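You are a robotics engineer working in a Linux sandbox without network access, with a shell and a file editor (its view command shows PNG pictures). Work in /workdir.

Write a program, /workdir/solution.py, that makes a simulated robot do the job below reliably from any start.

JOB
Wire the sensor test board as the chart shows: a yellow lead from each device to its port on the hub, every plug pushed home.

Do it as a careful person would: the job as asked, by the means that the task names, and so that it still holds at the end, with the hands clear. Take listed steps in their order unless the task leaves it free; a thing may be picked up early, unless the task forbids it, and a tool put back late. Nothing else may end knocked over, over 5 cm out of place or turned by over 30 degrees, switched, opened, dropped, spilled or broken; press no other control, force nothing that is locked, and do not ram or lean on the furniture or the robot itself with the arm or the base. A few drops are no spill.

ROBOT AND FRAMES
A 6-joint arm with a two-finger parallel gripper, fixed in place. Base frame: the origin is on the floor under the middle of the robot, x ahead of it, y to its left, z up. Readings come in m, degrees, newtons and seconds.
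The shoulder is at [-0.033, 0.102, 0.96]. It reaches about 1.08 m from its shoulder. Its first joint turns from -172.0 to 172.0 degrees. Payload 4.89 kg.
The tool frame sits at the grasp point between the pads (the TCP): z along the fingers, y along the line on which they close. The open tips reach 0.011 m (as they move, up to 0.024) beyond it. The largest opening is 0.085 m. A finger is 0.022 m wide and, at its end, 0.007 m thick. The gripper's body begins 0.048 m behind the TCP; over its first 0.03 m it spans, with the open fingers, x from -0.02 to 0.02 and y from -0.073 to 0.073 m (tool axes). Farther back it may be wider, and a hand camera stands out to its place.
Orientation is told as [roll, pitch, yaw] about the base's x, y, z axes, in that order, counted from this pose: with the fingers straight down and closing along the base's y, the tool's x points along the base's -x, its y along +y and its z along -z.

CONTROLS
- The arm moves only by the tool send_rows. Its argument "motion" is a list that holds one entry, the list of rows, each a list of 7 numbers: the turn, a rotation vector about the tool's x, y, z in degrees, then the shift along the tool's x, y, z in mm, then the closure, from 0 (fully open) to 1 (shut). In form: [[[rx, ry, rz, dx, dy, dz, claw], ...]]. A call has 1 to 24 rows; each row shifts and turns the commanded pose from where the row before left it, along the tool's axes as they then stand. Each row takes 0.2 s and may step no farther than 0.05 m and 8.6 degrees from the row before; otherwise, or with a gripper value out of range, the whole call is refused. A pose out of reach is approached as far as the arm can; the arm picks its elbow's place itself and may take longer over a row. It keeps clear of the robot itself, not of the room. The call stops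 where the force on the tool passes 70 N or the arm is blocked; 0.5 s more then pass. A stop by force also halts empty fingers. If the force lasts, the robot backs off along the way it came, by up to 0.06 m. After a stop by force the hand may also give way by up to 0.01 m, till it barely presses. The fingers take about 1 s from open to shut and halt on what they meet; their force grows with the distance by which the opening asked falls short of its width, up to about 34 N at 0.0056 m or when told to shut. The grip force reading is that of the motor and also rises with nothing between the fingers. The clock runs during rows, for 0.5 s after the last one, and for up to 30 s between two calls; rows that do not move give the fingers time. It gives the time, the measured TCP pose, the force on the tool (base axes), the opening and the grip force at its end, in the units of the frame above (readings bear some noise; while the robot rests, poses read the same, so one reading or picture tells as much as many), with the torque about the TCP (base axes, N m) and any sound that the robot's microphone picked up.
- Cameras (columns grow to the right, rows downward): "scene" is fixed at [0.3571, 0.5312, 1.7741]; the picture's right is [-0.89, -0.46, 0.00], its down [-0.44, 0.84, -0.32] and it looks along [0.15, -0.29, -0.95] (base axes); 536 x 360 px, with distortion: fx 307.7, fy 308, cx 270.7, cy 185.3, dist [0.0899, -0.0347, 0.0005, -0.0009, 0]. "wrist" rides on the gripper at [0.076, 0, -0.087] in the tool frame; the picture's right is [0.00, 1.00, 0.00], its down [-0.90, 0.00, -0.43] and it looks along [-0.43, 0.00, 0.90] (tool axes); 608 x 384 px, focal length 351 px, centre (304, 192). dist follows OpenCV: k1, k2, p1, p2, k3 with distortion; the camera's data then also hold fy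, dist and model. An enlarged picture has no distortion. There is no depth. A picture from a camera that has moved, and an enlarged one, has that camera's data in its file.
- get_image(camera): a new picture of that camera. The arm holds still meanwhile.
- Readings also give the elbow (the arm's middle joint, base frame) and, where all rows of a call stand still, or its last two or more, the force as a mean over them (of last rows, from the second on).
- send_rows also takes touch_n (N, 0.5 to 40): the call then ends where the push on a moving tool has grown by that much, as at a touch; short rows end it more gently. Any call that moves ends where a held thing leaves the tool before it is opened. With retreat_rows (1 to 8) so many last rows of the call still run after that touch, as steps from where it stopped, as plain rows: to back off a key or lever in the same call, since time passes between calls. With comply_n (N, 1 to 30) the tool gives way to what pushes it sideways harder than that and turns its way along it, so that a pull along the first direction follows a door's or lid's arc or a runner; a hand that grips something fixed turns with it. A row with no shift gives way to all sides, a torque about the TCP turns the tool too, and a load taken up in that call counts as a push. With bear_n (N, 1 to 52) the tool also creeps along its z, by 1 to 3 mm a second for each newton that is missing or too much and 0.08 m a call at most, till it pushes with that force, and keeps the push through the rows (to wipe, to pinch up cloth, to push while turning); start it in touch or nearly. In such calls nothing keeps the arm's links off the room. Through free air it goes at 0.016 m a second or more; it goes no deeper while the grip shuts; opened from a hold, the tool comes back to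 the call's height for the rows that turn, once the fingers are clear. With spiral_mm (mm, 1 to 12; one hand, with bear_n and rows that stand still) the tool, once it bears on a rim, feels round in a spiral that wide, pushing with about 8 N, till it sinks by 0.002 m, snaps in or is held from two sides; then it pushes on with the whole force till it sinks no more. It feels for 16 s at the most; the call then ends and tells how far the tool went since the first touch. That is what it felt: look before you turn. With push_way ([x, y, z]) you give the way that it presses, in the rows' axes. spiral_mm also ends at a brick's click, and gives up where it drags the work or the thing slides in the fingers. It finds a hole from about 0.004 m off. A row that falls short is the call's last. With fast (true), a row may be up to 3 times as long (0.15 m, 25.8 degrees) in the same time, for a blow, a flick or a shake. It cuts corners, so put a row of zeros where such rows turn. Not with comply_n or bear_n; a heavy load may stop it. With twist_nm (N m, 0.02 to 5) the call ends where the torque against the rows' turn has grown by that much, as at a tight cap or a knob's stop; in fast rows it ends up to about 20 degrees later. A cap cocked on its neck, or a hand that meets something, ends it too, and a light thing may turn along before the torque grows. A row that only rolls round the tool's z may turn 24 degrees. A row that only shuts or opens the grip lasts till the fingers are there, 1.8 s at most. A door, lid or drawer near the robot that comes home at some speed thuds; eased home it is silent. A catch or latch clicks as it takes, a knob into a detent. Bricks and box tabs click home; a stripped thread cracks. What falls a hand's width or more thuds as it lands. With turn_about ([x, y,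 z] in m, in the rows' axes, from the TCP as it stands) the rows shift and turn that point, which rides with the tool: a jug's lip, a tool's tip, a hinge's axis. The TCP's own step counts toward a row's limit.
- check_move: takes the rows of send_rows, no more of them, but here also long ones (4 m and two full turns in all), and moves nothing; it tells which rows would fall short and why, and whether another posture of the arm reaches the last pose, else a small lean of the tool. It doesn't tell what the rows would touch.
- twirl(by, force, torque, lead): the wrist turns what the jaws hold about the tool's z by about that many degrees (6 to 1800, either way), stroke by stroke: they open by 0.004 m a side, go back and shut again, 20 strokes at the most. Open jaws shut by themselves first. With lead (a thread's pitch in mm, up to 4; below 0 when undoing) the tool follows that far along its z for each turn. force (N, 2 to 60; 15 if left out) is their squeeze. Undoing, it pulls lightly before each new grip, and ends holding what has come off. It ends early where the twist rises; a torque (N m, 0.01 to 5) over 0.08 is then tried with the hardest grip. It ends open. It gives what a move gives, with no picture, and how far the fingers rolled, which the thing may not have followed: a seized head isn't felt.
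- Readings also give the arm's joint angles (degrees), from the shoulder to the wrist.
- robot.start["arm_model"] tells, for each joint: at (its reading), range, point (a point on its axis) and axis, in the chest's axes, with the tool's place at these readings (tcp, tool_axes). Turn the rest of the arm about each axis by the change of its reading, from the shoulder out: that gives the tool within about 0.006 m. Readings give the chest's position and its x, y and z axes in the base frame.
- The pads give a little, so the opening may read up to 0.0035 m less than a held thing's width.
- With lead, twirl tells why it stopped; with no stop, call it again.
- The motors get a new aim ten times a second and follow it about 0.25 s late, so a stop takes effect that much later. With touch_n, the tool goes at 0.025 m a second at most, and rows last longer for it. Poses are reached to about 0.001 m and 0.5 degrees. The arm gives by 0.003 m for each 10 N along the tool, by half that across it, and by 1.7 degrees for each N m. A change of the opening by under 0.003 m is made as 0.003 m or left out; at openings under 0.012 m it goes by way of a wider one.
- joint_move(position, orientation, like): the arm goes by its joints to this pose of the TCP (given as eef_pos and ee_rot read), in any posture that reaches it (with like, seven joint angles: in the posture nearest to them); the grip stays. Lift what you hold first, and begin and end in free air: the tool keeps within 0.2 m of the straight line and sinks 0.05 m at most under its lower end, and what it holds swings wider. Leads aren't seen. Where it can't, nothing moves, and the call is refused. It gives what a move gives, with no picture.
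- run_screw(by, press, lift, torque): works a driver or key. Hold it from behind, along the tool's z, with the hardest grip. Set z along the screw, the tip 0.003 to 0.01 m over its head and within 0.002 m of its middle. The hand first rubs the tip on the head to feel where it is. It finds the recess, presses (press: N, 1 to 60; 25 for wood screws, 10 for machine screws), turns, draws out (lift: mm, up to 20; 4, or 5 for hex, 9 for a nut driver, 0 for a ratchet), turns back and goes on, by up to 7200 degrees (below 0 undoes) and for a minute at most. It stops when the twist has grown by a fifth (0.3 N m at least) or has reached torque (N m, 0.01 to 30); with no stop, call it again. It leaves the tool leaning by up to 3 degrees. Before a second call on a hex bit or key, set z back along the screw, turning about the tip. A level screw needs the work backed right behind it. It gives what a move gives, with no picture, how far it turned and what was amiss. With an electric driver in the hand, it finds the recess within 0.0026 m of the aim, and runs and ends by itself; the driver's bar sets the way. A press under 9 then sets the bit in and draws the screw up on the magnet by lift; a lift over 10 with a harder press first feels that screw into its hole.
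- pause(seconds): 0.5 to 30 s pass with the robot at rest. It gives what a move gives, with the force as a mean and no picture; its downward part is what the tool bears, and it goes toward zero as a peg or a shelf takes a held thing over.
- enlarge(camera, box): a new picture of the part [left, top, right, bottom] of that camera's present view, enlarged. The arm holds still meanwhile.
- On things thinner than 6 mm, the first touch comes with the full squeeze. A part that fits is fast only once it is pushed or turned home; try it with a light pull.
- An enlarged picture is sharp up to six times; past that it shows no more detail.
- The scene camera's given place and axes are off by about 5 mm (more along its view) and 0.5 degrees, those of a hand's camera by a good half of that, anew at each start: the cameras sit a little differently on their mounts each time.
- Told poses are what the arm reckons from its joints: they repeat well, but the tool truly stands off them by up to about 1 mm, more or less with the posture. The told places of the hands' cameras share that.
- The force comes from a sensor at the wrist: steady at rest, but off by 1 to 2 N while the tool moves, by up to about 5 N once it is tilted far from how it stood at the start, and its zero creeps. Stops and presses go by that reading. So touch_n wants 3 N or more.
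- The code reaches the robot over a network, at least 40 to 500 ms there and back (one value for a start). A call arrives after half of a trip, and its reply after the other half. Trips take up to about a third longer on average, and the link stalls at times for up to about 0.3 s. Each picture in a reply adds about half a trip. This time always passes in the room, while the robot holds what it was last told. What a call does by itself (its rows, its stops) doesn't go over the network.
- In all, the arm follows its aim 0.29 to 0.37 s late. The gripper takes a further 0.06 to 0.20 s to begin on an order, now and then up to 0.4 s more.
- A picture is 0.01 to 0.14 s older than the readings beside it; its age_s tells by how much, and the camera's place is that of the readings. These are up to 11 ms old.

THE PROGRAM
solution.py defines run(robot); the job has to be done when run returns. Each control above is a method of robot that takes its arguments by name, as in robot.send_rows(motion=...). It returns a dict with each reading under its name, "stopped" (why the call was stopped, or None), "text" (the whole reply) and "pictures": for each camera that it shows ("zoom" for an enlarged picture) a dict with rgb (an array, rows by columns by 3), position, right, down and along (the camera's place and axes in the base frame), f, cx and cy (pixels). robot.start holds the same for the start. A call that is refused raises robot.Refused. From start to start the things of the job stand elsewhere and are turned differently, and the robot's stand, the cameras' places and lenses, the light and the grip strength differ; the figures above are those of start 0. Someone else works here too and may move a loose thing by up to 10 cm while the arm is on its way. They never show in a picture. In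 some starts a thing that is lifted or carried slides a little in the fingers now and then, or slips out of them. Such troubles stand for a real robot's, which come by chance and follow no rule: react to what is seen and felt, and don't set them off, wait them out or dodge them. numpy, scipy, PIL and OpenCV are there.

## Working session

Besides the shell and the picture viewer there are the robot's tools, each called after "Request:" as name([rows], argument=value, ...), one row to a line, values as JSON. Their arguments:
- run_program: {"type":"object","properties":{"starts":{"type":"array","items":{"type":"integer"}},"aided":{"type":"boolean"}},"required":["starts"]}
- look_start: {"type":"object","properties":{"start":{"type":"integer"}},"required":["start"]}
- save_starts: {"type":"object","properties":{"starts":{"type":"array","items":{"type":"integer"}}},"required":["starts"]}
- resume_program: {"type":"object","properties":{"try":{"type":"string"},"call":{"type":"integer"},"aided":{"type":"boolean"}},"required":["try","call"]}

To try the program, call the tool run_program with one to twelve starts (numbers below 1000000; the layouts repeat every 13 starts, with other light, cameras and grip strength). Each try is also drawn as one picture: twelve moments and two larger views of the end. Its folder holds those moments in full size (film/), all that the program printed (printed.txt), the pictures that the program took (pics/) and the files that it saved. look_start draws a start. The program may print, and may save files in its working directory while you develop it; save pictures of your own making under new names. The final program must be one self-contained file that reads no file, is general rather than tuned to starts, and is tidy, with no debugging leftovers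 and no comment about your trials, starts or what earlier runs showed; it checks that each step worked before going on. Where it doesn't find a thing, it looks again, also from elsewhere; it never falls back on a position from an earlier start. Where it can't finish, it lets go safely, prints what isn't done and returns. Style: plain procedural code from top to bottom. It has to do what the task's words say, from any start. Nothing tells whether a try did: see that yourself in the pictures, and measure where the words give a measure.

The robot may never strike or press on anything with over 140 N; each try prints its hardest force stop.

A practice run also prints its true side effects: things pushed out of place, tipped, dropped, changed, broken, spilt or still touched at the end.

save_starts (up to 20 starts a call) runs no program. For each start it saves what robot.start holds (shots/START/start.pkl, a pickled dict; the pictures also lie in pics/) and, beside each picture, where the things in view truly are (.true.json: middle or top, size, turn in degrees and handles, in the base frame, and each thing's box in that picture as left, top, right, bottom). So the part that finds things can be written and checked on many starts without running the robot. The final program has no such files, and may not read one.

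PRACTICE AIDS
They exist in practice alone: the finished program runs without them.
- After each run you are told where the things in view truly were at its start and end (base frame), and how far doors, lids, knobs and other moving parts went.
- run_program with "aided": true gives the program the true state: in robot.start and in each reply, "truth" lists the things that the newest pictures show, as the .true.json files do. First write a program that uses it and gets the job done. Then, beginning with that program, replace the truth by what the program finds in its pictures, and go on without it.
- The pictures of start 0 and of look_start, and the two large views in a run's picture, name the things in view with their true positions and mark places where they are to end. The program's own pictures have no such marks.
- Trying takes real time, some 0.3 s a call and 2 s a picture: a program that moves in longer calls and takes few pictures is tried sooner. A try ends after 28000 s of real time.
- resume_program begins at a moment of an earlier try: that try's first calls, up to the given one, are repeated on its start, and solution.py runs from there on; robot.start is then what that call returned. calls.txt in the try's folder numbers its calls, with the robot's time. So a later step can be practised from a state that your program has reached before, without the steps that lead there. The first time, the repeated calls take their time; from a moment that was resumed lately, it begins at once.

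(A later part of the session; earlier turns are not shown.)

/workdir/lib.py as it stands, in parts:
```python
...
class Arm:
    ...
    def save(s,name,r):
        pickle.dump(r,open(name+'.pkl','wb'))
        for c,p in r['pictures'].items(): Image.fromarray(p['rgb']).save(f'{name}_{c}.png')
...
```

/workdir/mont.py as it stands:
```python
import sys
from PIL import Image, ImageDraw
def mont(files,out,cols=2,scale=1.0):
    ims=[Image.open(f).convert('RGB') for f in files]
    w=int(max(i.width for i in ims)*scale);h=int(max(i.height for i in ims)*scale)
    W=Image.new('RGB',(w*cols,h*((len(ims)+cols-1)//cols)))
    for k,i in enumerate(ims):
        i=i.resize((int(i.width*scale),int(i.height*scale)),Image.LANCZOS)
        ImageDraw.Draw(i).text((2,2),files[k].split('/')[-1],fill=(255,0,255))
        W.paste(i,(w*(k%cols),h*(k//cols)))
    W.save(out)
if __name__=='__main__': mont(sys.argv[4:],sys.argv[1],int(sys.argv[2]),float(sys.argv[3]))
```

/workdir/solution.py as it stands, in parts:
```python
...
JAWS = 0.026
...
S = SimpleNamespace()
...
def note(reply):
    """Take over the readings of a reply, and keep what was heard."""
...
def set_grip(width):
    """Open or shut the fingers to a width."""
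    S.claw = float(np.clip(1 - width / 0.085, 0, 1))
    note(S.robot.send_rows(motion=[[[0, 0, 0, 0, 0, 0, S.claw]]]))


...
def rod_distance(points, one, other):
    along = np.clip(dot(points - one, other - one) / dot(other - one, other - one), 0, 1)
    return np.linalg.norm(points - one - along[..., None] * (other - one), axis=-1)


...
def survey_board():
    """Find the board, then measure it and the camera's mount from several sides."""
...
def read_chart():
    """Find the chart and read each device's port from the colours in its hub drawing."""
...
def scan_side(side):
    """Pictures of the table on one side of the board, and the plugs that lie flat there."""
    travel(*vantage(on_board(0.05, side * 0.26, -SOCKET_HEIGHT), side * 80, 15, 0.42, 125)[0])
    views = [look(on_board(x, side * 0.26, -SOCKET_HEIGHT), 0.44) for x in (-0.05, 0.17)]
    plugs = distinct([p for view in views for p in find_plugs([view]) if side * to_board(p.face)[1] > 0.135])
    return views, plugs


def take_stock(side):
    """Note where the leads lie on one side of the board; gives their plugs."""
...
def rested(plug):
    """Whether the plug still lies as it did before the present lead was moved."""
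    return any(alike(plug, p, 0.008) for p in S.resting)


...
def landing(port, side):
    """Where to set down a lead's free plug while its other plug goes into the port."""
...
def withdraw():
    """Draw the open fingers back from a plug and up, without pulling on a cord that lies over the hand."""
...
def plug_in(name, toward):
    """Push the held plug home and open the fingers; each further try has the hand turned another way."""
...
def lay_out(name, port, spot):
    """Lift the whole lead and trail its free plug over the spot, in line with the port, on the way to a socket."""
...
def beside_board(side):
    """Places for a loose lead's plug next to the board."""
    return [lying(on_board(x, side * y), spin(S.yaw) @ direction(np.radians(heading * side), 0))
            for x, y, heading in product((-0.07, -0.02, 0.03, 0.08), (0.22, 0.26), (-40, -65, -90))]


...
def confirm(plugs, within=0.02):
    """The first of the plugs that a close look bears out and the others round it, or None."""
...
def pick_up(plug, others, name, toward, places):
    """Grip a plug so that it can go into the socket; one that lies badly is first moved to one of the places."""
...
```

View /workdir/v/m.png

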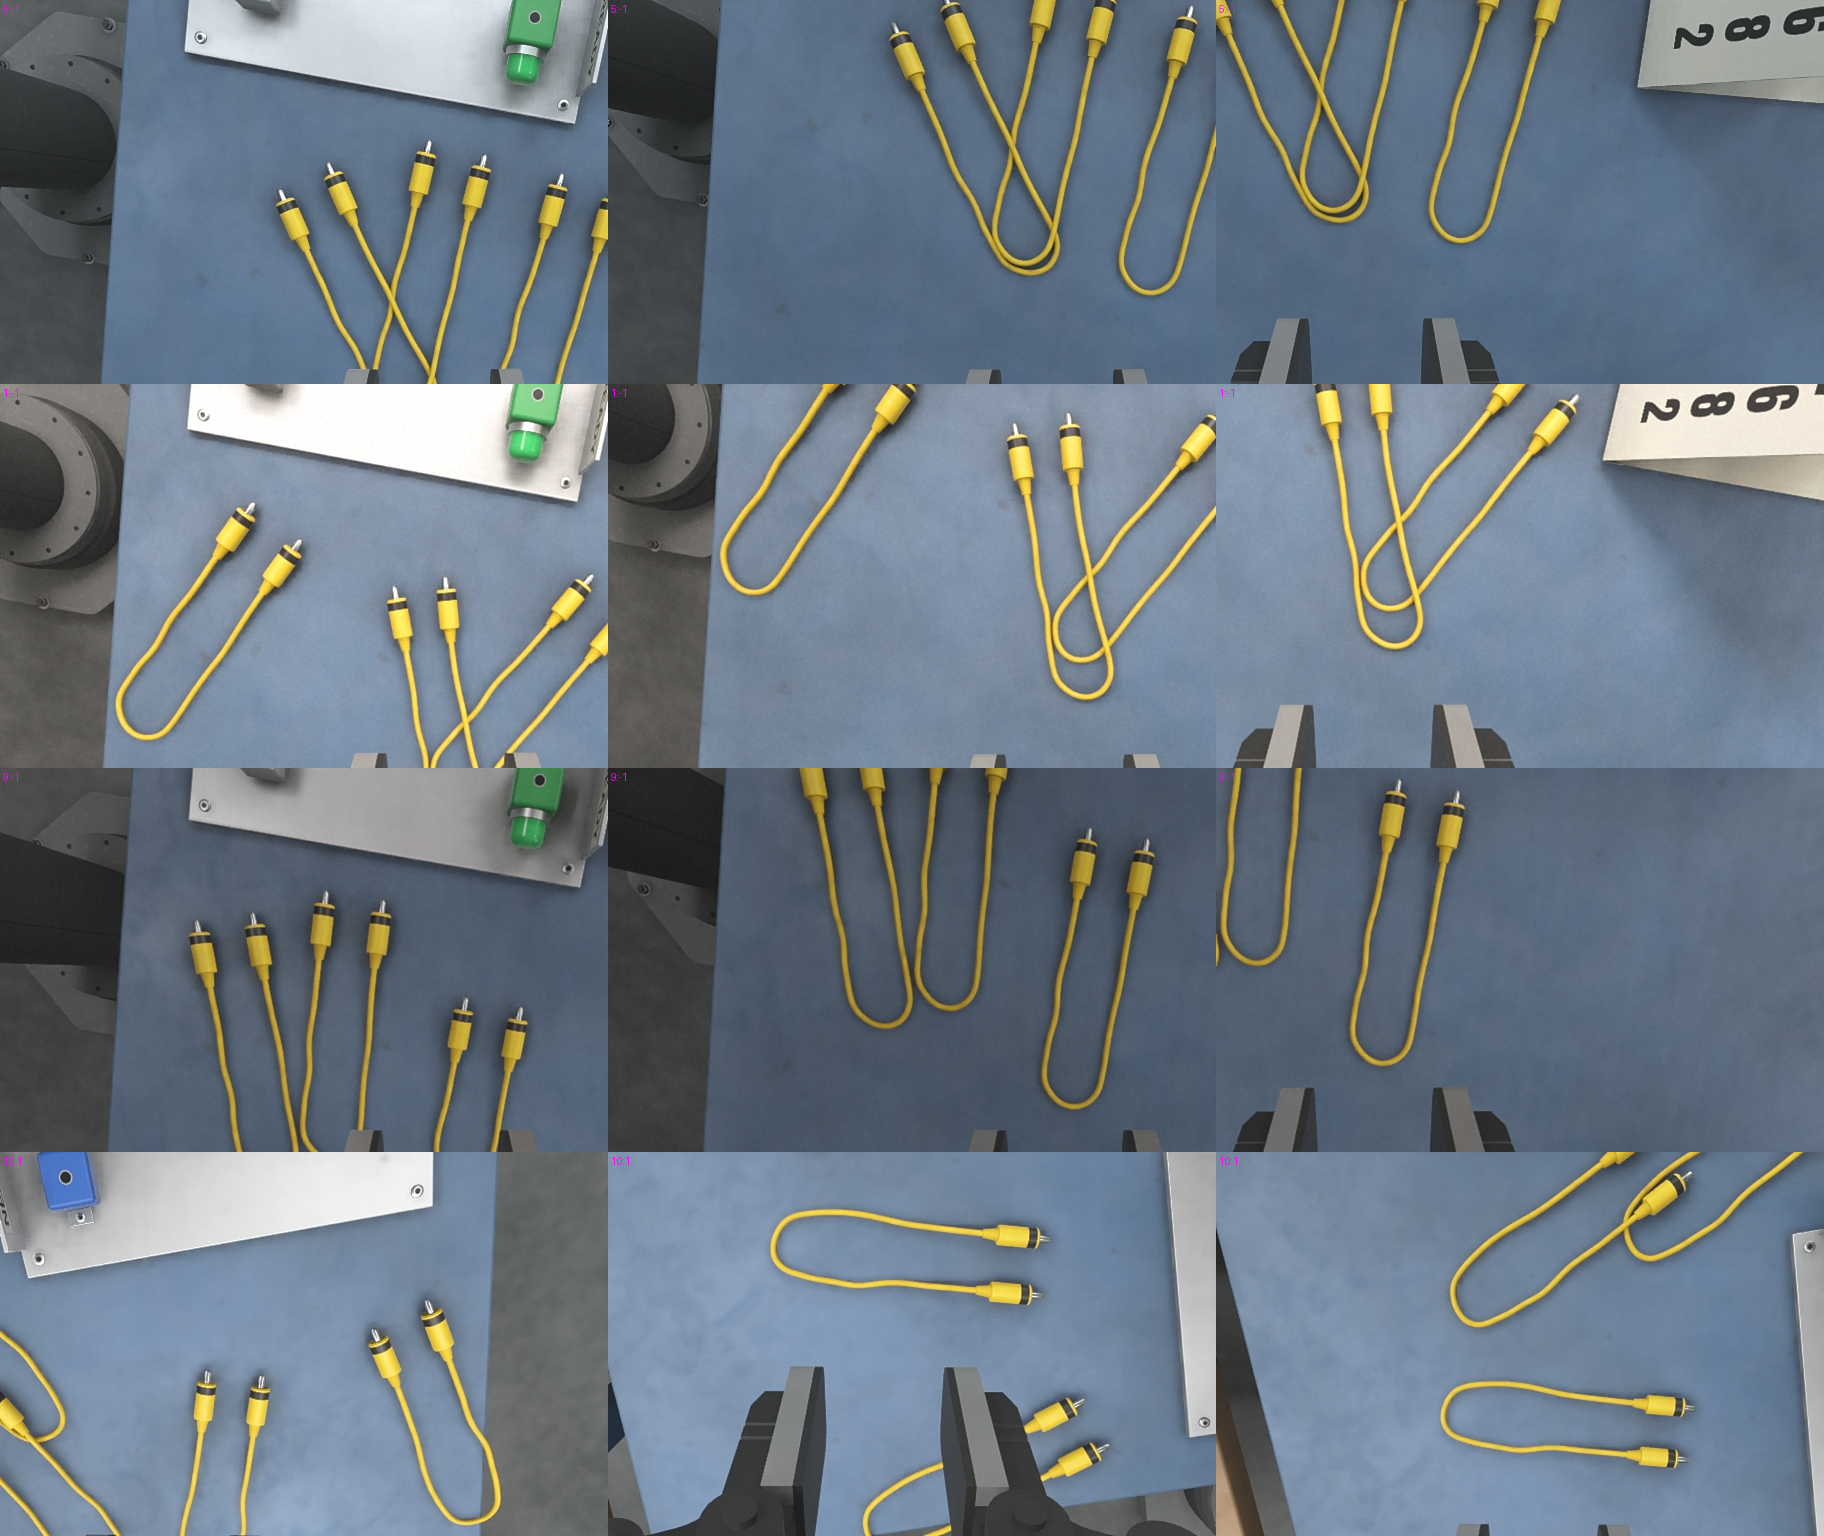

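```bash
cd /workdir && cat > probe_lift.py <<'E'


def run(robot):
    from PIL import Image
    S.robot, S.chest, S.focal = robot, np.array(robot.start["chest position"]), robot.start["pictures"]["wrist"]["f"]
    S.table, S.origin, S.chart, S.pairs = S.chest[2] - 0.22, None, None, {}
    S.mount, S.balance = np.zeros(6), np.ones(3)
    S.claw, S.held, S.heard, S.popped = 0.0, None, "", False
    S.seated, S.sides, S.resting, S.stray, S.fallen = [], {}, [], None, False
    S.setbacks, S.attempt, S.landings, S.shunned = 0, 0, [], []
    note(robot.start)
    S.aim = (S.at, S.axes)
    survey_board()
    S.pairs = read_chart()
    set_grip(JAWS)
    for side in (-1, 1):
        pl = sorted(take_stock(side), key=lambda p: p.face[0])
        ts = np.arange(0.04, 0.135, 0.005)
        hit = [min(rod_distance(p.face - ts[:, None] * p.way, q.face, q.face - 0.17 * q.way).min() for q in pl if q is not p) < 0.008 for p in pl]
        ks = [k for k in range(1, len(pl) - 2, 2) if hit[k] and hit[k + 1]]
        if ks:
            break
    k = ks[0] - 1 + WHICH
    port = 5 if side > 0 else 8
    before = S.sides[side][0].rgb
    spot = landing(port, side)
    plug, others = confirm([pl[k]])
    pick_up(plug, others, port, spot, beside_board(side))
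    lay_out(port, port, spot)
    plug_in(port, spot)
    withdraw()
    views, plugs = scan_side(side)
    print("moved", sum(not rested(p) for p in plugs), "of", len(plugs), "had", len(pl))
    Image.fromarray(np.hstack([cv2.resize(v, (456, 288)) for v in (before, views[0].rgb, views[1].rgb)]).astype(np.uint8)).save("after.png")
    raise SystemExit("probe only")
E
mk(){ (cat final_035.py probe_lift.py; echo "WHICH = $1") > solution.py; }; mk 0
```

```text
(no output)
```

Request:
run_program(starts=[9,6,5,1,7], aided=true)

```text
start 9: the program crashed; ended at 143 s after 72 calls; force stops 0; side effects: none; picture: runs/043_start9/film.png
truly, at the start (base frame, m): yellow lead middle [0.456, 0.632, 0.743]; yellow plug middle [0.475, 0.532, 0.747], turned 29.0 degrees; yellow plug middle [0.512, 0.547, 0.747], turned -167.0 degrees; yellow lead middle [0.619, 0.64, 0.744]; yellow plug middle [0.565, 0.553, 0.747], turned 23.0 degrees; yellow plug middle [0.603, 0.54, 0.747], turned -113.0 degrees; yellow lead middle [0.656, 0.612, 0.744]; yellow plug middle [0.646, 0.51, 0.747], turned -175.0 degrees; yellow plug middle [0.686, 0.515, 0.747], turned -175.0 degrees; yellow lead middle [0.734, 0.661, 0.743]; yellow plug middle [0.738, 0.559, 0.747], turned 20.0 degrees; yellow plug middle [0.777, 0.568, 0.747], turned -175.0 degrees; yellow lead middle [0.481, -0.106, 0.743]; yellow plug middle [0.434, -0.016, 0.747], turned 25.0 degrees; yellow plug middle [0.472, -0.004, 0.747], turned 72.0 degrees; yellow lead middle [0.538, -0.083, 0.743]
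truly, at the end (base frame, m): yellow lead middle [0.456, 0.632, 0.743]; yellow plug middle [0.475, 0.532, 0.747], turned 50.0 degrees; yellow plug middle [0.512, 0.548, 0.747], turned 24.0 degrees; yellow lead middle [0.5, 0.42, 0.78]; yellow plug middle [0.533, 0.327, 0.792], turned -89.0 degrees; yellow plug middle [0.546, 0.559, 0.75], turned 142.0 degrees; yellow lead middle [0.537, 0.525, 0.752]; yellow plug middle [0.62, 0.476, 0.747], turned 51.0 degrees; yellow plug middle [0.635, 0.513, 0.747], turned 85.0 degrees; yellow lead middle [0.734, 0.661, 0.743]; yellow plug middle [0.738, 0.559, 0.747], turned 20.0 degrees; yellow plug middle [0.777, 0.568, 0.747], turned -175.0 degrees; yellow lead middle [0.481, -0.106, 0.743]; yellow plug middle [0.434, -0.016, 0.747], turned 25.0 degrees; yellow plug middle [0.472, -0.004, 0.747], turned 72.0 degrees; yellow lead middle [0.538, -0.083, 0.743]
moved 3 of 7 had 8
probe only

start 6: the program crashed; ended at 106 s after 55 calls; force stops 0; side effects: none; picture: runs/043_start6/film.png
truly, at the start (base frame, m): yellow lead middle [0.512, 0.56, 0.743]; yellow plug middle [0.464, 0.47, 0.747], turned -9.0 degrees; yellow plug middle [0.502, 0.459, 0.747], turned 151.0 degrees; yellow lead middle [0.59, 0.62, 0.744]; yellow plug middle [0.553, 0.517, 0.747], turned 162.0 degrees; yellow plug middle [0.59, 0.527, 0.747], turned -179.0 degrees; yellow lead middle [0.643, 0.613, 0.744]; yellow plug middle [0.646, 0.513, 0.747], turned 14.0 degrees; yellow plug middle [0.683, 0.518, 0.747], turned 15.0 degrees; yellow lead middle [0.773, 0.571, 0.743]; yellow plug middle [0.729, 0.48, 0.747], turned -8.0 degrees; yellow plug middle [0.767, 0.47, 0.747], turned 157.0 degrees; yellow lead middle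 [0.527, -0.163, 0.743]; yellow plug middle [0.516, -0.061, 0.747], turned 3.0 degrees; yellow plug middle [0.556, -0.065, 0.747], turned 161.0 degrees; yellow lead middle [0.637, -0.132, 0.743]
truly, at the end (base frame, m): yellow lead middle [0.512, 0.56, 0.743]; yellow plug middle [0.464, 0.47, 0.747], turned -9.0 degrees; yellow plug middle [0.502, 0.459, 0.747], turned 148.0 degrees; yellow lead middle [0.523, 0.371, 0.778]; yellow plug middle [0.607, 0.484, 0.747], turned 143.0 degrees; yellow lead middle [0.574, 0.547, 0.747]; yellow plug middle [0.639, 0.478, 0.748], turned -99.0 degrees; yellow plug middle [0.663, 0.505, 0.747], turned 73.0 degrees; yellow lead middle [0.773, 0.571, 0.743]; yellow plug middle [0.729, 0.48, 0.747], turned -8.0 degrees; yellow plug middle [0.767, 0.47, 0.747], turned 157.0 degrees; yellow lead middle [0.527, -0.163, 0.743]; yellow plug middle [0.516, -0.061, 0.747], turned 3.0 degrees; yellow plug middle [0.556, -0.065, 0.747], turned 161.0 degrees; yellow lead middle [0.637, -0.132, 0.743]; yellow plug middle [0.606, -0.034, 0.747], turned 23.0 degrees
moved 3 of 7 had 8
probe only

start 5: the program crashed; ended at 104 s after 51 calls; force stops 0; side effects: none; picture: runs/043_start5/film.png
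truly, at the start (base frame, m): yellow lead middle [0.529, 0.626, 0.743]; yellow plug middle [0.493, 0.531, 0.747], turned -2.0 degrees; yellow plug middle [0.533, 0.525, 0.747], turned 162.0 degrees; yellow lead middle [0.617, 0.649, 0.743]; yellow plug middle [0.597, 0.546, 0.747], turned 21.0 degrees; yellow plug middle [0.626, 0.554, 0.747], turned 26.0 degrees; yellow lead middle [0.7, 0.598, 0.743]; yellow plug middle [0.688, 0.498, 0.747], turned 84.0 degrees; yellow plug middle [0.727, 0.499, 0.747], turned 158.0 degrees; yellow lead middle [0.792, 0.586, 0.743]; yellow plug middle [0.827, 0.491, 0.747], turned 38.0 degrees; yellow plug middle [0.861, 0.512, 0.747], turned -158.0 degrees; yellow lead middle [0.625, -0.099, 0.744]; yellow plug middle [0.553, -0.028, 0.747], turned 36.0 degrees; yellow plug middle [0.585, -0.004, 0.747], turned -1.0 degrees; yellow lead middle [0.653, -0.081, 0.744]
truly, at the end (base frame, m): yellow lead middle [0.529, 0.626, 0.743]; yellow plug middle [0.493, 0.531, 0.747], turned -2.0 degrees; yellow plug middle [0.533, 0.525, 0.747], turned 162.0 degrees; yellow lead middle [0.617, 0.649, 0.743]; yellow plug middle [0.597, 0.546, 0.747], turned 21.0 degrees; yellow plug middle [0.626, 0.554, 0.747], turned 26.0 degrees; yellow lead middle [0.7, 0.598, 0.743]; yellow plug middle [0.688, 0.498, 0.747], turned 84.0 degrees; yellow plug middle [0.727, 0.499, 0.747], turned 158.0 degrees; yellow lead middle [0.792, 0.586, 0.743]; yellow plug middle [0.827, 0.491, 0.747], turned 38.0 degrees; yellow plug middle [0.861, 0.512, 0.747], turned -158.0 degrees; yellow lead middle [0.531, 0.109, 0.778]; yellow plug middle [0.583, 0.194, 0.792], turned -94.0 degrees; yellow plug middle [0.535, -0.038, 0.747], turned 1.0 degrees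; yellow lead middle [0.595, -0.072, 0.745]
moved 3 of 5 had 6
probe only

start 1: the program crashed; ended at 88 s after 51 calls; force stops 0; side effects: none; picture: runs/043_start1/film.png
truly, at the start (base frame, m): yellow lead middle [0.573, 0.546, 0.743]; yellow plug middle [0.592, 0.446, 0.747], turned 29.0 degrees; yellow plug middle [0.629, 0.461, 0.747], turned -167.0 degrees; yellow lead middle [0.684, 0.577, 0.743]; yellow plug middle [0.709, 0.479, 0.747], turned 32.0 degrees; yellow plug middle [0.745, 0.496, 0.747], turned -163.0 degrees; yellow lead middle [0.915, 0.49, 0.743]; yellow plug middle [0.914, 0.388, 0.747], turned 17.0 degrees; yellow plug middle [0.953, 0.396, 0.747], turned -178.0 degrees; yellow lead middle [0.812, 0.545, 0.743]; yellow plug middle [0.786, 0.447, 0.747], turned 3.0 degrees; yellow plug middle [0.826, 0.444, 0.747], turned 167.0 degrees; yellow lead middle [0.575, -0.136, 0.743]; yellow plug middle [0.606, -0.039, 0.747], turned -20.0 degrees; yellow plug middle [0.641, -0.058, 0.747], turned 138.0 degrees; yellow lead middle [0.78, -0.168, 0.745]
truly, at the end (base frame, m): yellow lead middle [0.573, 0.546, 0.743]; yellow plug middle [0.592, 0.446, 0.747], turned 29.0 degrees; yellow plug middle [0.629, 0.461, 0.747], turned -167.0 degrees; yellow lead middle [0.684, 0.577, 0.743]; yellow plug middle [0.709, 0.479, 0.747], turned 32.0 degrees; yellow plug middle [0.745, 0.496, 0.747], turned -163.0 degrees; yellow lead middle [0.915, 0.49, 0.743]; yellow plug middle [0.914, 0.388, 0.747], turned 17.0 degrees; yellow plug middle [0.953, 0.396, 0.747], turned -178.0 degrees; yellow lead middle [0.812, 0.545, 0.743]; yellow plug middle [0.786, 0.447, 0.747], turned 3.0 degrees; yellow plug middle [0.826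, 0.444, 0.747], turned 167.0 degrees; yellow lead middle [0.575, -0.136, 0.743]; yellow plug middle [0.606, -0.039, 0.747], turned -20.0 degrees; yellow plug middle [0.641, -0.058, 0.747], turned 138.0 degrees; yellow lead middle [0.682, 0.037, 0.775]
moved 1 of 5 had 6
probe only

start 7: the program crashed; ended at 139 s after 72 calls; force stops 0; side effects: none; picture: runs/043_start7/film.png
truly, at the start (base frame, m): yellow lead middle [0.453, 0.705, 0.743]; yellow plug middle [0.421, 0.609, 0.747], turned -1.0 degrees; yellow plug middle [0.46, 0.604, 0.747], turned 163.0 degrees; yellow lead middle [0.581, 0.694, 0.745]; yellow plug middle [0.52, 0.611, 0.747], turned 154.0 degrees; yellow plug middle [0.557, 0.596, 0.747], turned 162.0 degrees; yellow lead middle [0.608, 0.643, 0.743]; yellow plug middle [0.6, 0.542, 0.747], turned 16.0 degrees; yellow plug middle [0.639, 0.546, 0.747], turned 176.0 degrees; yellow lead middle [0.741, 0.687, 0.743]; yellow plug middle [0.687, 0.601, 0.747], turned -14.0 degrees; yellow plug middle [0.725, 0.587, 0.747], turned 150.0 degrees; yellow lead middle [0.437, -0.04, 0.743]; yellow plug middle [0.466, 0.058, 0.747], turned 161.0 degrees; yellow lead middle [0.592, -0.082, 0.743]; yellow plug middle [0.555, 0.013, 0.747], turned 19.0 degrees
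truly, at the end (base frame, m): yellow lead middle [0.453, 0.705, 0.743]; yellow plug middle [0.421, 0.609, 0.747], turned -1.0 degrees; yellow plug middle [0.46, 0.604, 0.747], turned 155.0 degrees; yellow lead middle [0.455, 0.467, 0.779]; yellow plug middle [0.516, 0.595, 0.747], turned 155.0 degrees; yellow lead middle [0.608, 0.643, 0.743]; yellow plug middle [0.6, 0.542, 0.747], turned 14.0 degrees; yellow plug middle [0.639, 0.546, 0.747], turned 178.0 degrees; yellow lead middle [0.741, 0.687, 0.743]; yellow plug middle [0.687, 0.601, 0.747], turned -14.0 degrees; yellow plug middle [0.725, 0.587, 0.747], turned 150.0 degrees; yellow lead middle [0.437, -0.04, 0.743]; yellow lead middle [0.592, -0.082, 0.743]; yellow plug middle [0.555, 0.013, 0.747], turned 19.0 degrees; yellow plug middle [0.595, 0.02, 0.747], turned 176.0 degrees; yellow lead middle [0.647, -0.026, 0.743]
moved 1 of 7 had 8
probe only
```

```bash
cd /workdir && (cat final_035.py probe_lift.py; echo "WHICH = 3") > solution.py
```

```text
(no output)
```

Request:
run_program(starts=[9,6,5,1,7], aided=true)

```text
start 9: the program crashed; ended at 109 s after 55 calls; force stops 0; side effects: none; picture: runs/044_start9/film.png
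truly, at the start (base frame, m): yellow lead middle [0.456, 0.632, 0.743]; yellow plug middle [0.475, 0.532, 0.747], turned 29.0 degrees; yellow plug middle [0.512, 0.547, 0.747], turned -167.0 degrees; yellow lead middle [0.619, 0.64, 0.744]; yellow plug middle [0.565, 0.553, 0.747], turned 23.0 degrees; yellow plug middle [0.603, 0.54, 0.747], turned -113.0 degrees; yellow lead middle [0.656, 0.612, 0.744]; yellow plug middle [0.646, 0.51, 0.747], turned -175.0 degrees; yellow plug middle [0.686, 0.515, 0.747], turned -175.0 degrees; yellow lead middle [0.734, 0.661, 0.743]; yellow plug middle [0.738, 0.559, 0.747], turned 20.0 degrees; yellow plug middle [0.777, 0.568, 0.747], turned -175.0 degrees; yellow lead middle [0.481, -0.106, 0.743]; yellow plug middle [0.434, -0.016, 0.747], turned 25.0 degrees; yellow plug middle [0.472, -0.004, 0.747], turned 72.0 degrees; yellow lead middle [0.538, -0.083, 0.743]
truly, at the end (base frame, m): yellow lead middle [0.456, 0.632, 0.743]; yellow plug middle [0.475, 0.532, 0.747], turned 30.0 degrees; yellow plug middle [0.512, 0.546, 0.747], turned -160.0 degrees; yellow lead middle [0.668, 0.58, 0.745]; yellow plug middle [0.566, 0.549, 0.747], turned 118.0 degrees; yellow plug middle [0.609, 0.493, 0.747], turned 132.0 degrees; yellow lead middle [0.559, 0.429, 0.776]; yellow plug middle [0.511, 0.576, 0.747], turned 25.0 degrees; yellow plug middle [0.533, 0.326, 0.792], turned -104.0 degrees; yellow lead middle [0.734, 0.661, 0.743]; yellow plug middle [0.738, 0.559, 0.747], turned 18.0 degrees; yellow plug middle [0.777, 0.568, 0.747], turned -175.0 degrees; yellow lead middle [0.481, -0.106, 0.743]; yellow plug middle [0.434, -0.016, 0.747], turned 25.0 degrees; yellow plug middle [0.472, -0.004, 0.747], turned 72.0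 degrees; yellow lead middle [0.538, -0.083, 0.743]
moved 3 of 7 had 8
probe only

start 6: the program crashed; ended at 107 s after 55 calls; force stops 0; side effects: none; picture: runs/044_start6/film.png
truly, at the start (base frame, m): yellow lead middle [0.512, 0.56, 0.743]; yellow plug middle [0.464, 0.47, 0.747], turned -9.0 degrees; yellow plug middle [0.502, 0.459, 0.747], turned 151.0 degrees; yellow lead middle [0.59, 0.62, 0.744]; yellow plug middle [0.553, 0.517, 0.747], turned 162.0 degrees; yellow plug middle [0.59, 0.527, 0.747], turned -179.0 degrees; yellow lead middle [0.643, 0.613, 0.744]; yellow plug middle [0.646, 0.513, 0.747], turned 14.0 degrees; yellow plug middle [0.683, 0.518, 0.747], turned 15.0 degrees; yellow lead middle [0.773, 0.571, 0.743]; yellow plug middle [0.729, 0.48, 0.747], turned -8.0 degrees; yellow plug middle [0.767, 0.47, 0.747], turned 157.0 degrees; yellow lead middle [0.527, -0.163, 0.743]; yellow plug middle [0.516, -0.061, 0.747], turned 3.0 degrees; yellow plug middle [0.556, -0.065, 0.747], turned 161.0 degrees; yellow lead middle [0.637, -0.132, 0.743]
truly, at the end (base frame, m): yellow lead middle [0.512, 0.56, 0.743]; yellow plug middle [0.464, 0.47, 0.747], turned -9.0 degrees; yellow plug middle [0.502, 0.459, 0.747], turned 151.0 degrees; yellow lead middle [0.644, 0.578, 0.743]; yellow plug middle [0.557, 0.52, 0.747], turned 122.0 degrees; yellow plug middle [0.592, 0.495, 0.747], turned -45.0 degrees; yellow lead middle [0.583, 0.371, 0.777]; yellow plug middle [0.591, 0.525, 0.75], turned 9.0 degrees; yellow lead middle [0.773, 0.571, 0.743]; yellow plug middle [0.729, 0.48, 0.747], turned -8.0 degrees; yellow plug middle [0.767, 0.47, 0.747], turned 157.0 degrees; yellow lead middle [0.527,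 -0.163, 0.743]; yellow plug middle [0.516, -0.061, 0.747], turned 3.0 degrees; yellow plug middle [0.556, -0.065, 0.747], turned 161.0 degrees; yellow lead middle [0.637, -0.132, 0.743]; yellow plug middle [0.606, -0.034, 0.747], turned 23.0 degrees
moved 2 of 6 had 8
probe only

start 5: the program crashed; ended at 105 s after 51 calls; force stops 0; side effects: none; picture: runs/044_start5/film.png
truly, at the start (base frame, m): yellow lead middle [0.529, 0.626, 0.743]; yellow plug middle [0.493, 0.531, 0.747], turned -2.0 degrees; yellow plug middle [0.533, 0.525, 0.747], turned 162.0 degrees; yellow lead middle [0.617, 0.649, 0.743]; yellow plug middle [0.597, 0.546, 0.747], turned 21.0 degrees; yellow plug middle [0.626, 0.554, 0.747], turned 26.0 degrees; yellow lead middle [0.7, 0.598, 0.743]; yellow plug middle [0.688, 0.498, 0.747], turned 84.0 degrees; yellow plug middle [0.727, 0.499, 0.747], turned 158.0 degrees; yellow lead middle [0.792, 0.586, 0.743]; yellow plug middle [0.827, 0.491, 0.747], turned 38.0 degrees; yellow plug middle [0.861, 0.512, 0.747], turned -158.0 degrees; yellow lead middle [0.625, -0.099, 0.744]; yellow plug middle [0.553, -0.028, 0.747], turned 36.0 degrees; yellow plug middle [0.585, -0.004, 0.747], turned -1.0 degrees; yellow lead middle [0.653, -0.081, 0.744]
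truly, at the end (base frame, m): yellow lead middle [0.529, 0.626, 0.743]; yellow plug middle [0.493, 0.531, 0.747], turned -2.0 degrees; yellow plug middle [0.533, 0.525, 0.747], turned 162.0 degrees; yellow lead middle [0.617, 0.649, 0.743]; yellow plug middle [0.597, 0.546, 0.747], turned 21.0 degrees; yellow plug middle [0.626, 0.554, 0.747], turned 26.0 degrees; yellow lead middle [0.7, 0.598, 0.743]; yellow plug middle [0.688, 0.498, 0.747], turned 84.0 degrees; yellow plug middle [0.727, 0.499, 0.747], turned 158.0 degrees; yellow lead middle [0.792, 0.586, 0.743]; yellow plug middle [0.827, 0.491, 0.747], turned 38.0 degrees; yellow plug middle [0.861, 0.512, 0.747], turned -158.0 degrees; yellow lead middle [0.655, -0.055, 0.743]; yellow plug middle [0.556, -0.026, 0.747], turned 87.0 degrees; yellow plug middle [0.578, 0.015, 0.747], turned 134.0 degrees; yellow lead middle [0.584, 0.093, 0.775]
moved 3 of 5 had 6
probe only

start 1: the program crashed; ended at 90 s after 51 calls; force stops 0; side effects: none; picture: runs/044_start1/film.png
truly, at the start (base frame, m): yellow lead middle [0.573, 0.546, 0.743]; yellow plug middle [0.592, 0.446, 0.747], turned 29.0 degrees; yellow plug middle [0.629, 0.461, 0.747], turned -167.0 degrees; yellow lead middle [0.684, 0.577, 0.743]; yellow plug middle [0.709, 0.479, 0.747], turned 32.0 degrees; yellow plug middle [0.745, 0.496, 0.747], turned -163.0 degrees; yellow lead middle [0.915, 0.49, 0.743]; yellow plug middle [0.914, 0.388, 0.747], turned 17.0 degrees; yellow plug middle [0.953, 0.396, 0.747], turned -178.0 degrees; yellow lead middle [0.812, 0.545, 0.743]; yellow plug middle [0.786, 0.447, 0.747], turned 3.0 degrees; yellow plug middle [0.826, 0.444, 0.747], turned 167.0 degrees; yellow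 lead middle [0.575, -0.136, 0.743]; yellow plug middle [0.606, -0.039, 0.747], turned -20.0 degrees; yellow plug middle [0.641, -0.058, 0.747], turned 138.0 degrees; yellow lead middle [0.78, -0.168, 0.745]
truly, at the end (base frame, m): yellow lead middle [0.573, 0.546, 0.743]; yellow plug middle [0.592, 0.446, 0.747], turned 29.0 degrees; yellow plug middle [0.629, 0.461, 0.747], turned -167.0 degrees; yellow lead middle [0.684, 0.577, 0.743]; yellow plug middle [0.709, 0.479, 0.747], turned 32.0 degrees; yellow plug middle [0.745, 0.496, 0.747], turned -163.0 degrees; yellow lead middle [0.915, 0.49, 0.743]; yellow plug middle [0.914, 0.388, 0.747], turned 17.0 degrees; yellow plug middle [0.953, 0.396, 0.747], turned -178.0 degrees; yellow lead middle [0.812, 0.545, 0.743]; yellow plug middle [0.786, 0.447, 0.747], turned 3.0 degrees; yellow plug middle [0.826, 0.444, 0.747], turned 167.0 degrees; yellow lead middle [0.575, -0.136, 0.743]; yellow plug middle [0.606, -0.039, 0.747], turned -20.0 degrees; yellow plug middle [0.641, -0.058, 0.747], turned -21.0 degrees; yellow lead middle [0.782, -0.168, 0.743]
moved 1 of 5 had 6
probe only

start 7: the program crashed; ended at 105 s after 55 calls; force stops 0; side effects: none; picture: runs/044_start7/film.png
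truly, at the start (base frame, m): yellow lead middle [0.453, 0.705, 0.743]; yellow plug middle [0.421, 0.609, 0.747], turned -1.0 degrees; yellow plug middle [0.46, 0.604, 0.747], turned 163.0 degrees; yellow lead middle [0.581, 0.694, 0.745]; yellow plug middle [0.52, 0.611, 0.747], turned 154.0 degrees; yellow plug middle [0.557, 0.596, 0.747], turned 162.0 degrees; yellow lead middle [0.608, 0.643, 0.743]; yellow plug middle [0.6, 0.542, 0.747], turned 16.0 degrees; yellow plug middle [0.639, 0.546, 0.747], turned 176.0 degrees; yellow lead middle [0.741, 0.687, 0.743]; yellow plug middle [0.687, 0.601, 0.747], turned -14.0 degrees; yellow plug middle [0.725, 0.587, 0.747], turned 150.0 degrees; yellow lead middle [0.437, -0.04, 0.743]; yellow plug middle [0.466, 0.058, 0.747], turned 161.0 degrees; yellow lead middle [0.592, -0.082, 0.743]; yellow plug middle [0.555, 0.013, 0.747], turned 19.0 degrees
truly, at the end (base frame, m): yellow lead middle [0.453, 0.705, 0.743]; yellow plug middle [0.421, 0.609, 0.747], turned -1.0 degrees; yellow plug middle [0.46, 0.604, 0.747], turned 172.0 degrees; yellow lead middle [0.583, 0.693, 0.743]; yellow plug middle [0.521, 0.611, 0.747], turned 30.0 degrees; yellow plug middle [0.559, 0.595, 0.747], turned 141.0 degrees; yellow lead middle [0.517, 0.471, 0.776]; yellow plug middle [0.476, 0.616, 0.747], turned 17.0 degrees; yellow plug middle [0.483, 0.376, 0.792], turned -99.0 degrees; yellow lead middle [0.741, 0.687, 0.743]; yellow plug middle [0.687, 0.601, 0.747], turned -14.0 degrees; yellow plug middle [0.725, 0.587, 0.747], turned 150.0 degrees; yellow lead middle [0.437, -0.04, 0.743]; yellow lead middle [0.592, -0.082, 0.743]; yellow plug middle [0.555, 0.013, 0.747], turned 19.0 degrees; yellow plug middle [0.595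, 0.02, 0.747], turned 176.0 degrees
moved 1 of 7 had 8
probe only
```

```bash
cd /workdir && cp final_035.py solution.py && python3 mont.py v/m.png 2 0.66 $(for s in 9 6 5 1 7; do ls runs/043_start$s/after.png runs/044_start$s/after.png; done)
```

```text
(no output)
```

View /workdir/v/m.png

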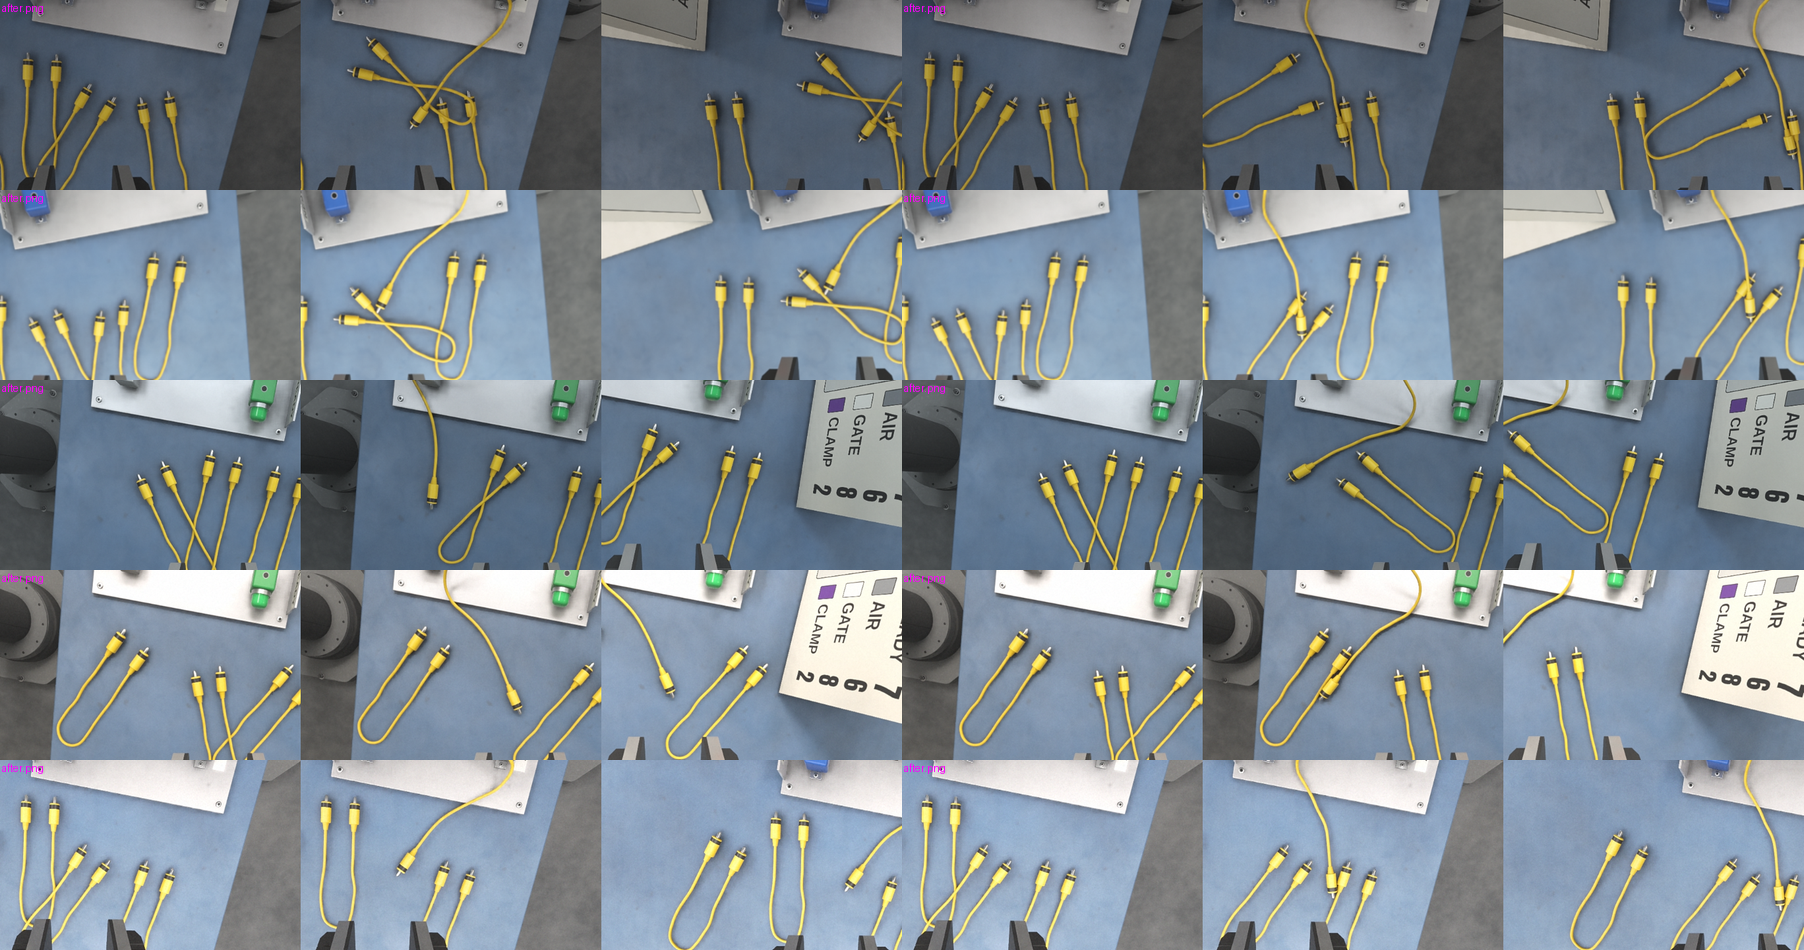

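```bash
cd /workdir && cmp solution.py final_035.py && wc -l solution.py src/*.py && ls v/end_700*.png
```

```text
  1468 solution.py
    83 src/a_base.py
    47 src/b_move.py
   148 src/b_plan.py
   251 src/c_see.py
   156 src/d_plug.py
   185 src/e_plan.py
   414 src/f_grip.py
   187 src/g_job.py
    61 src/z_drop.py
    42 src/z_main.py
     9 src/z_probe.py
    25 src/z_test1.py
    22 src/z_test2.py
    23 src/z_test3.py
    40 src/zz_debug.py
  3161 total
v/end_7002.png
v/end_7003.png
v/end_7006.png
v/end_7009.png
```

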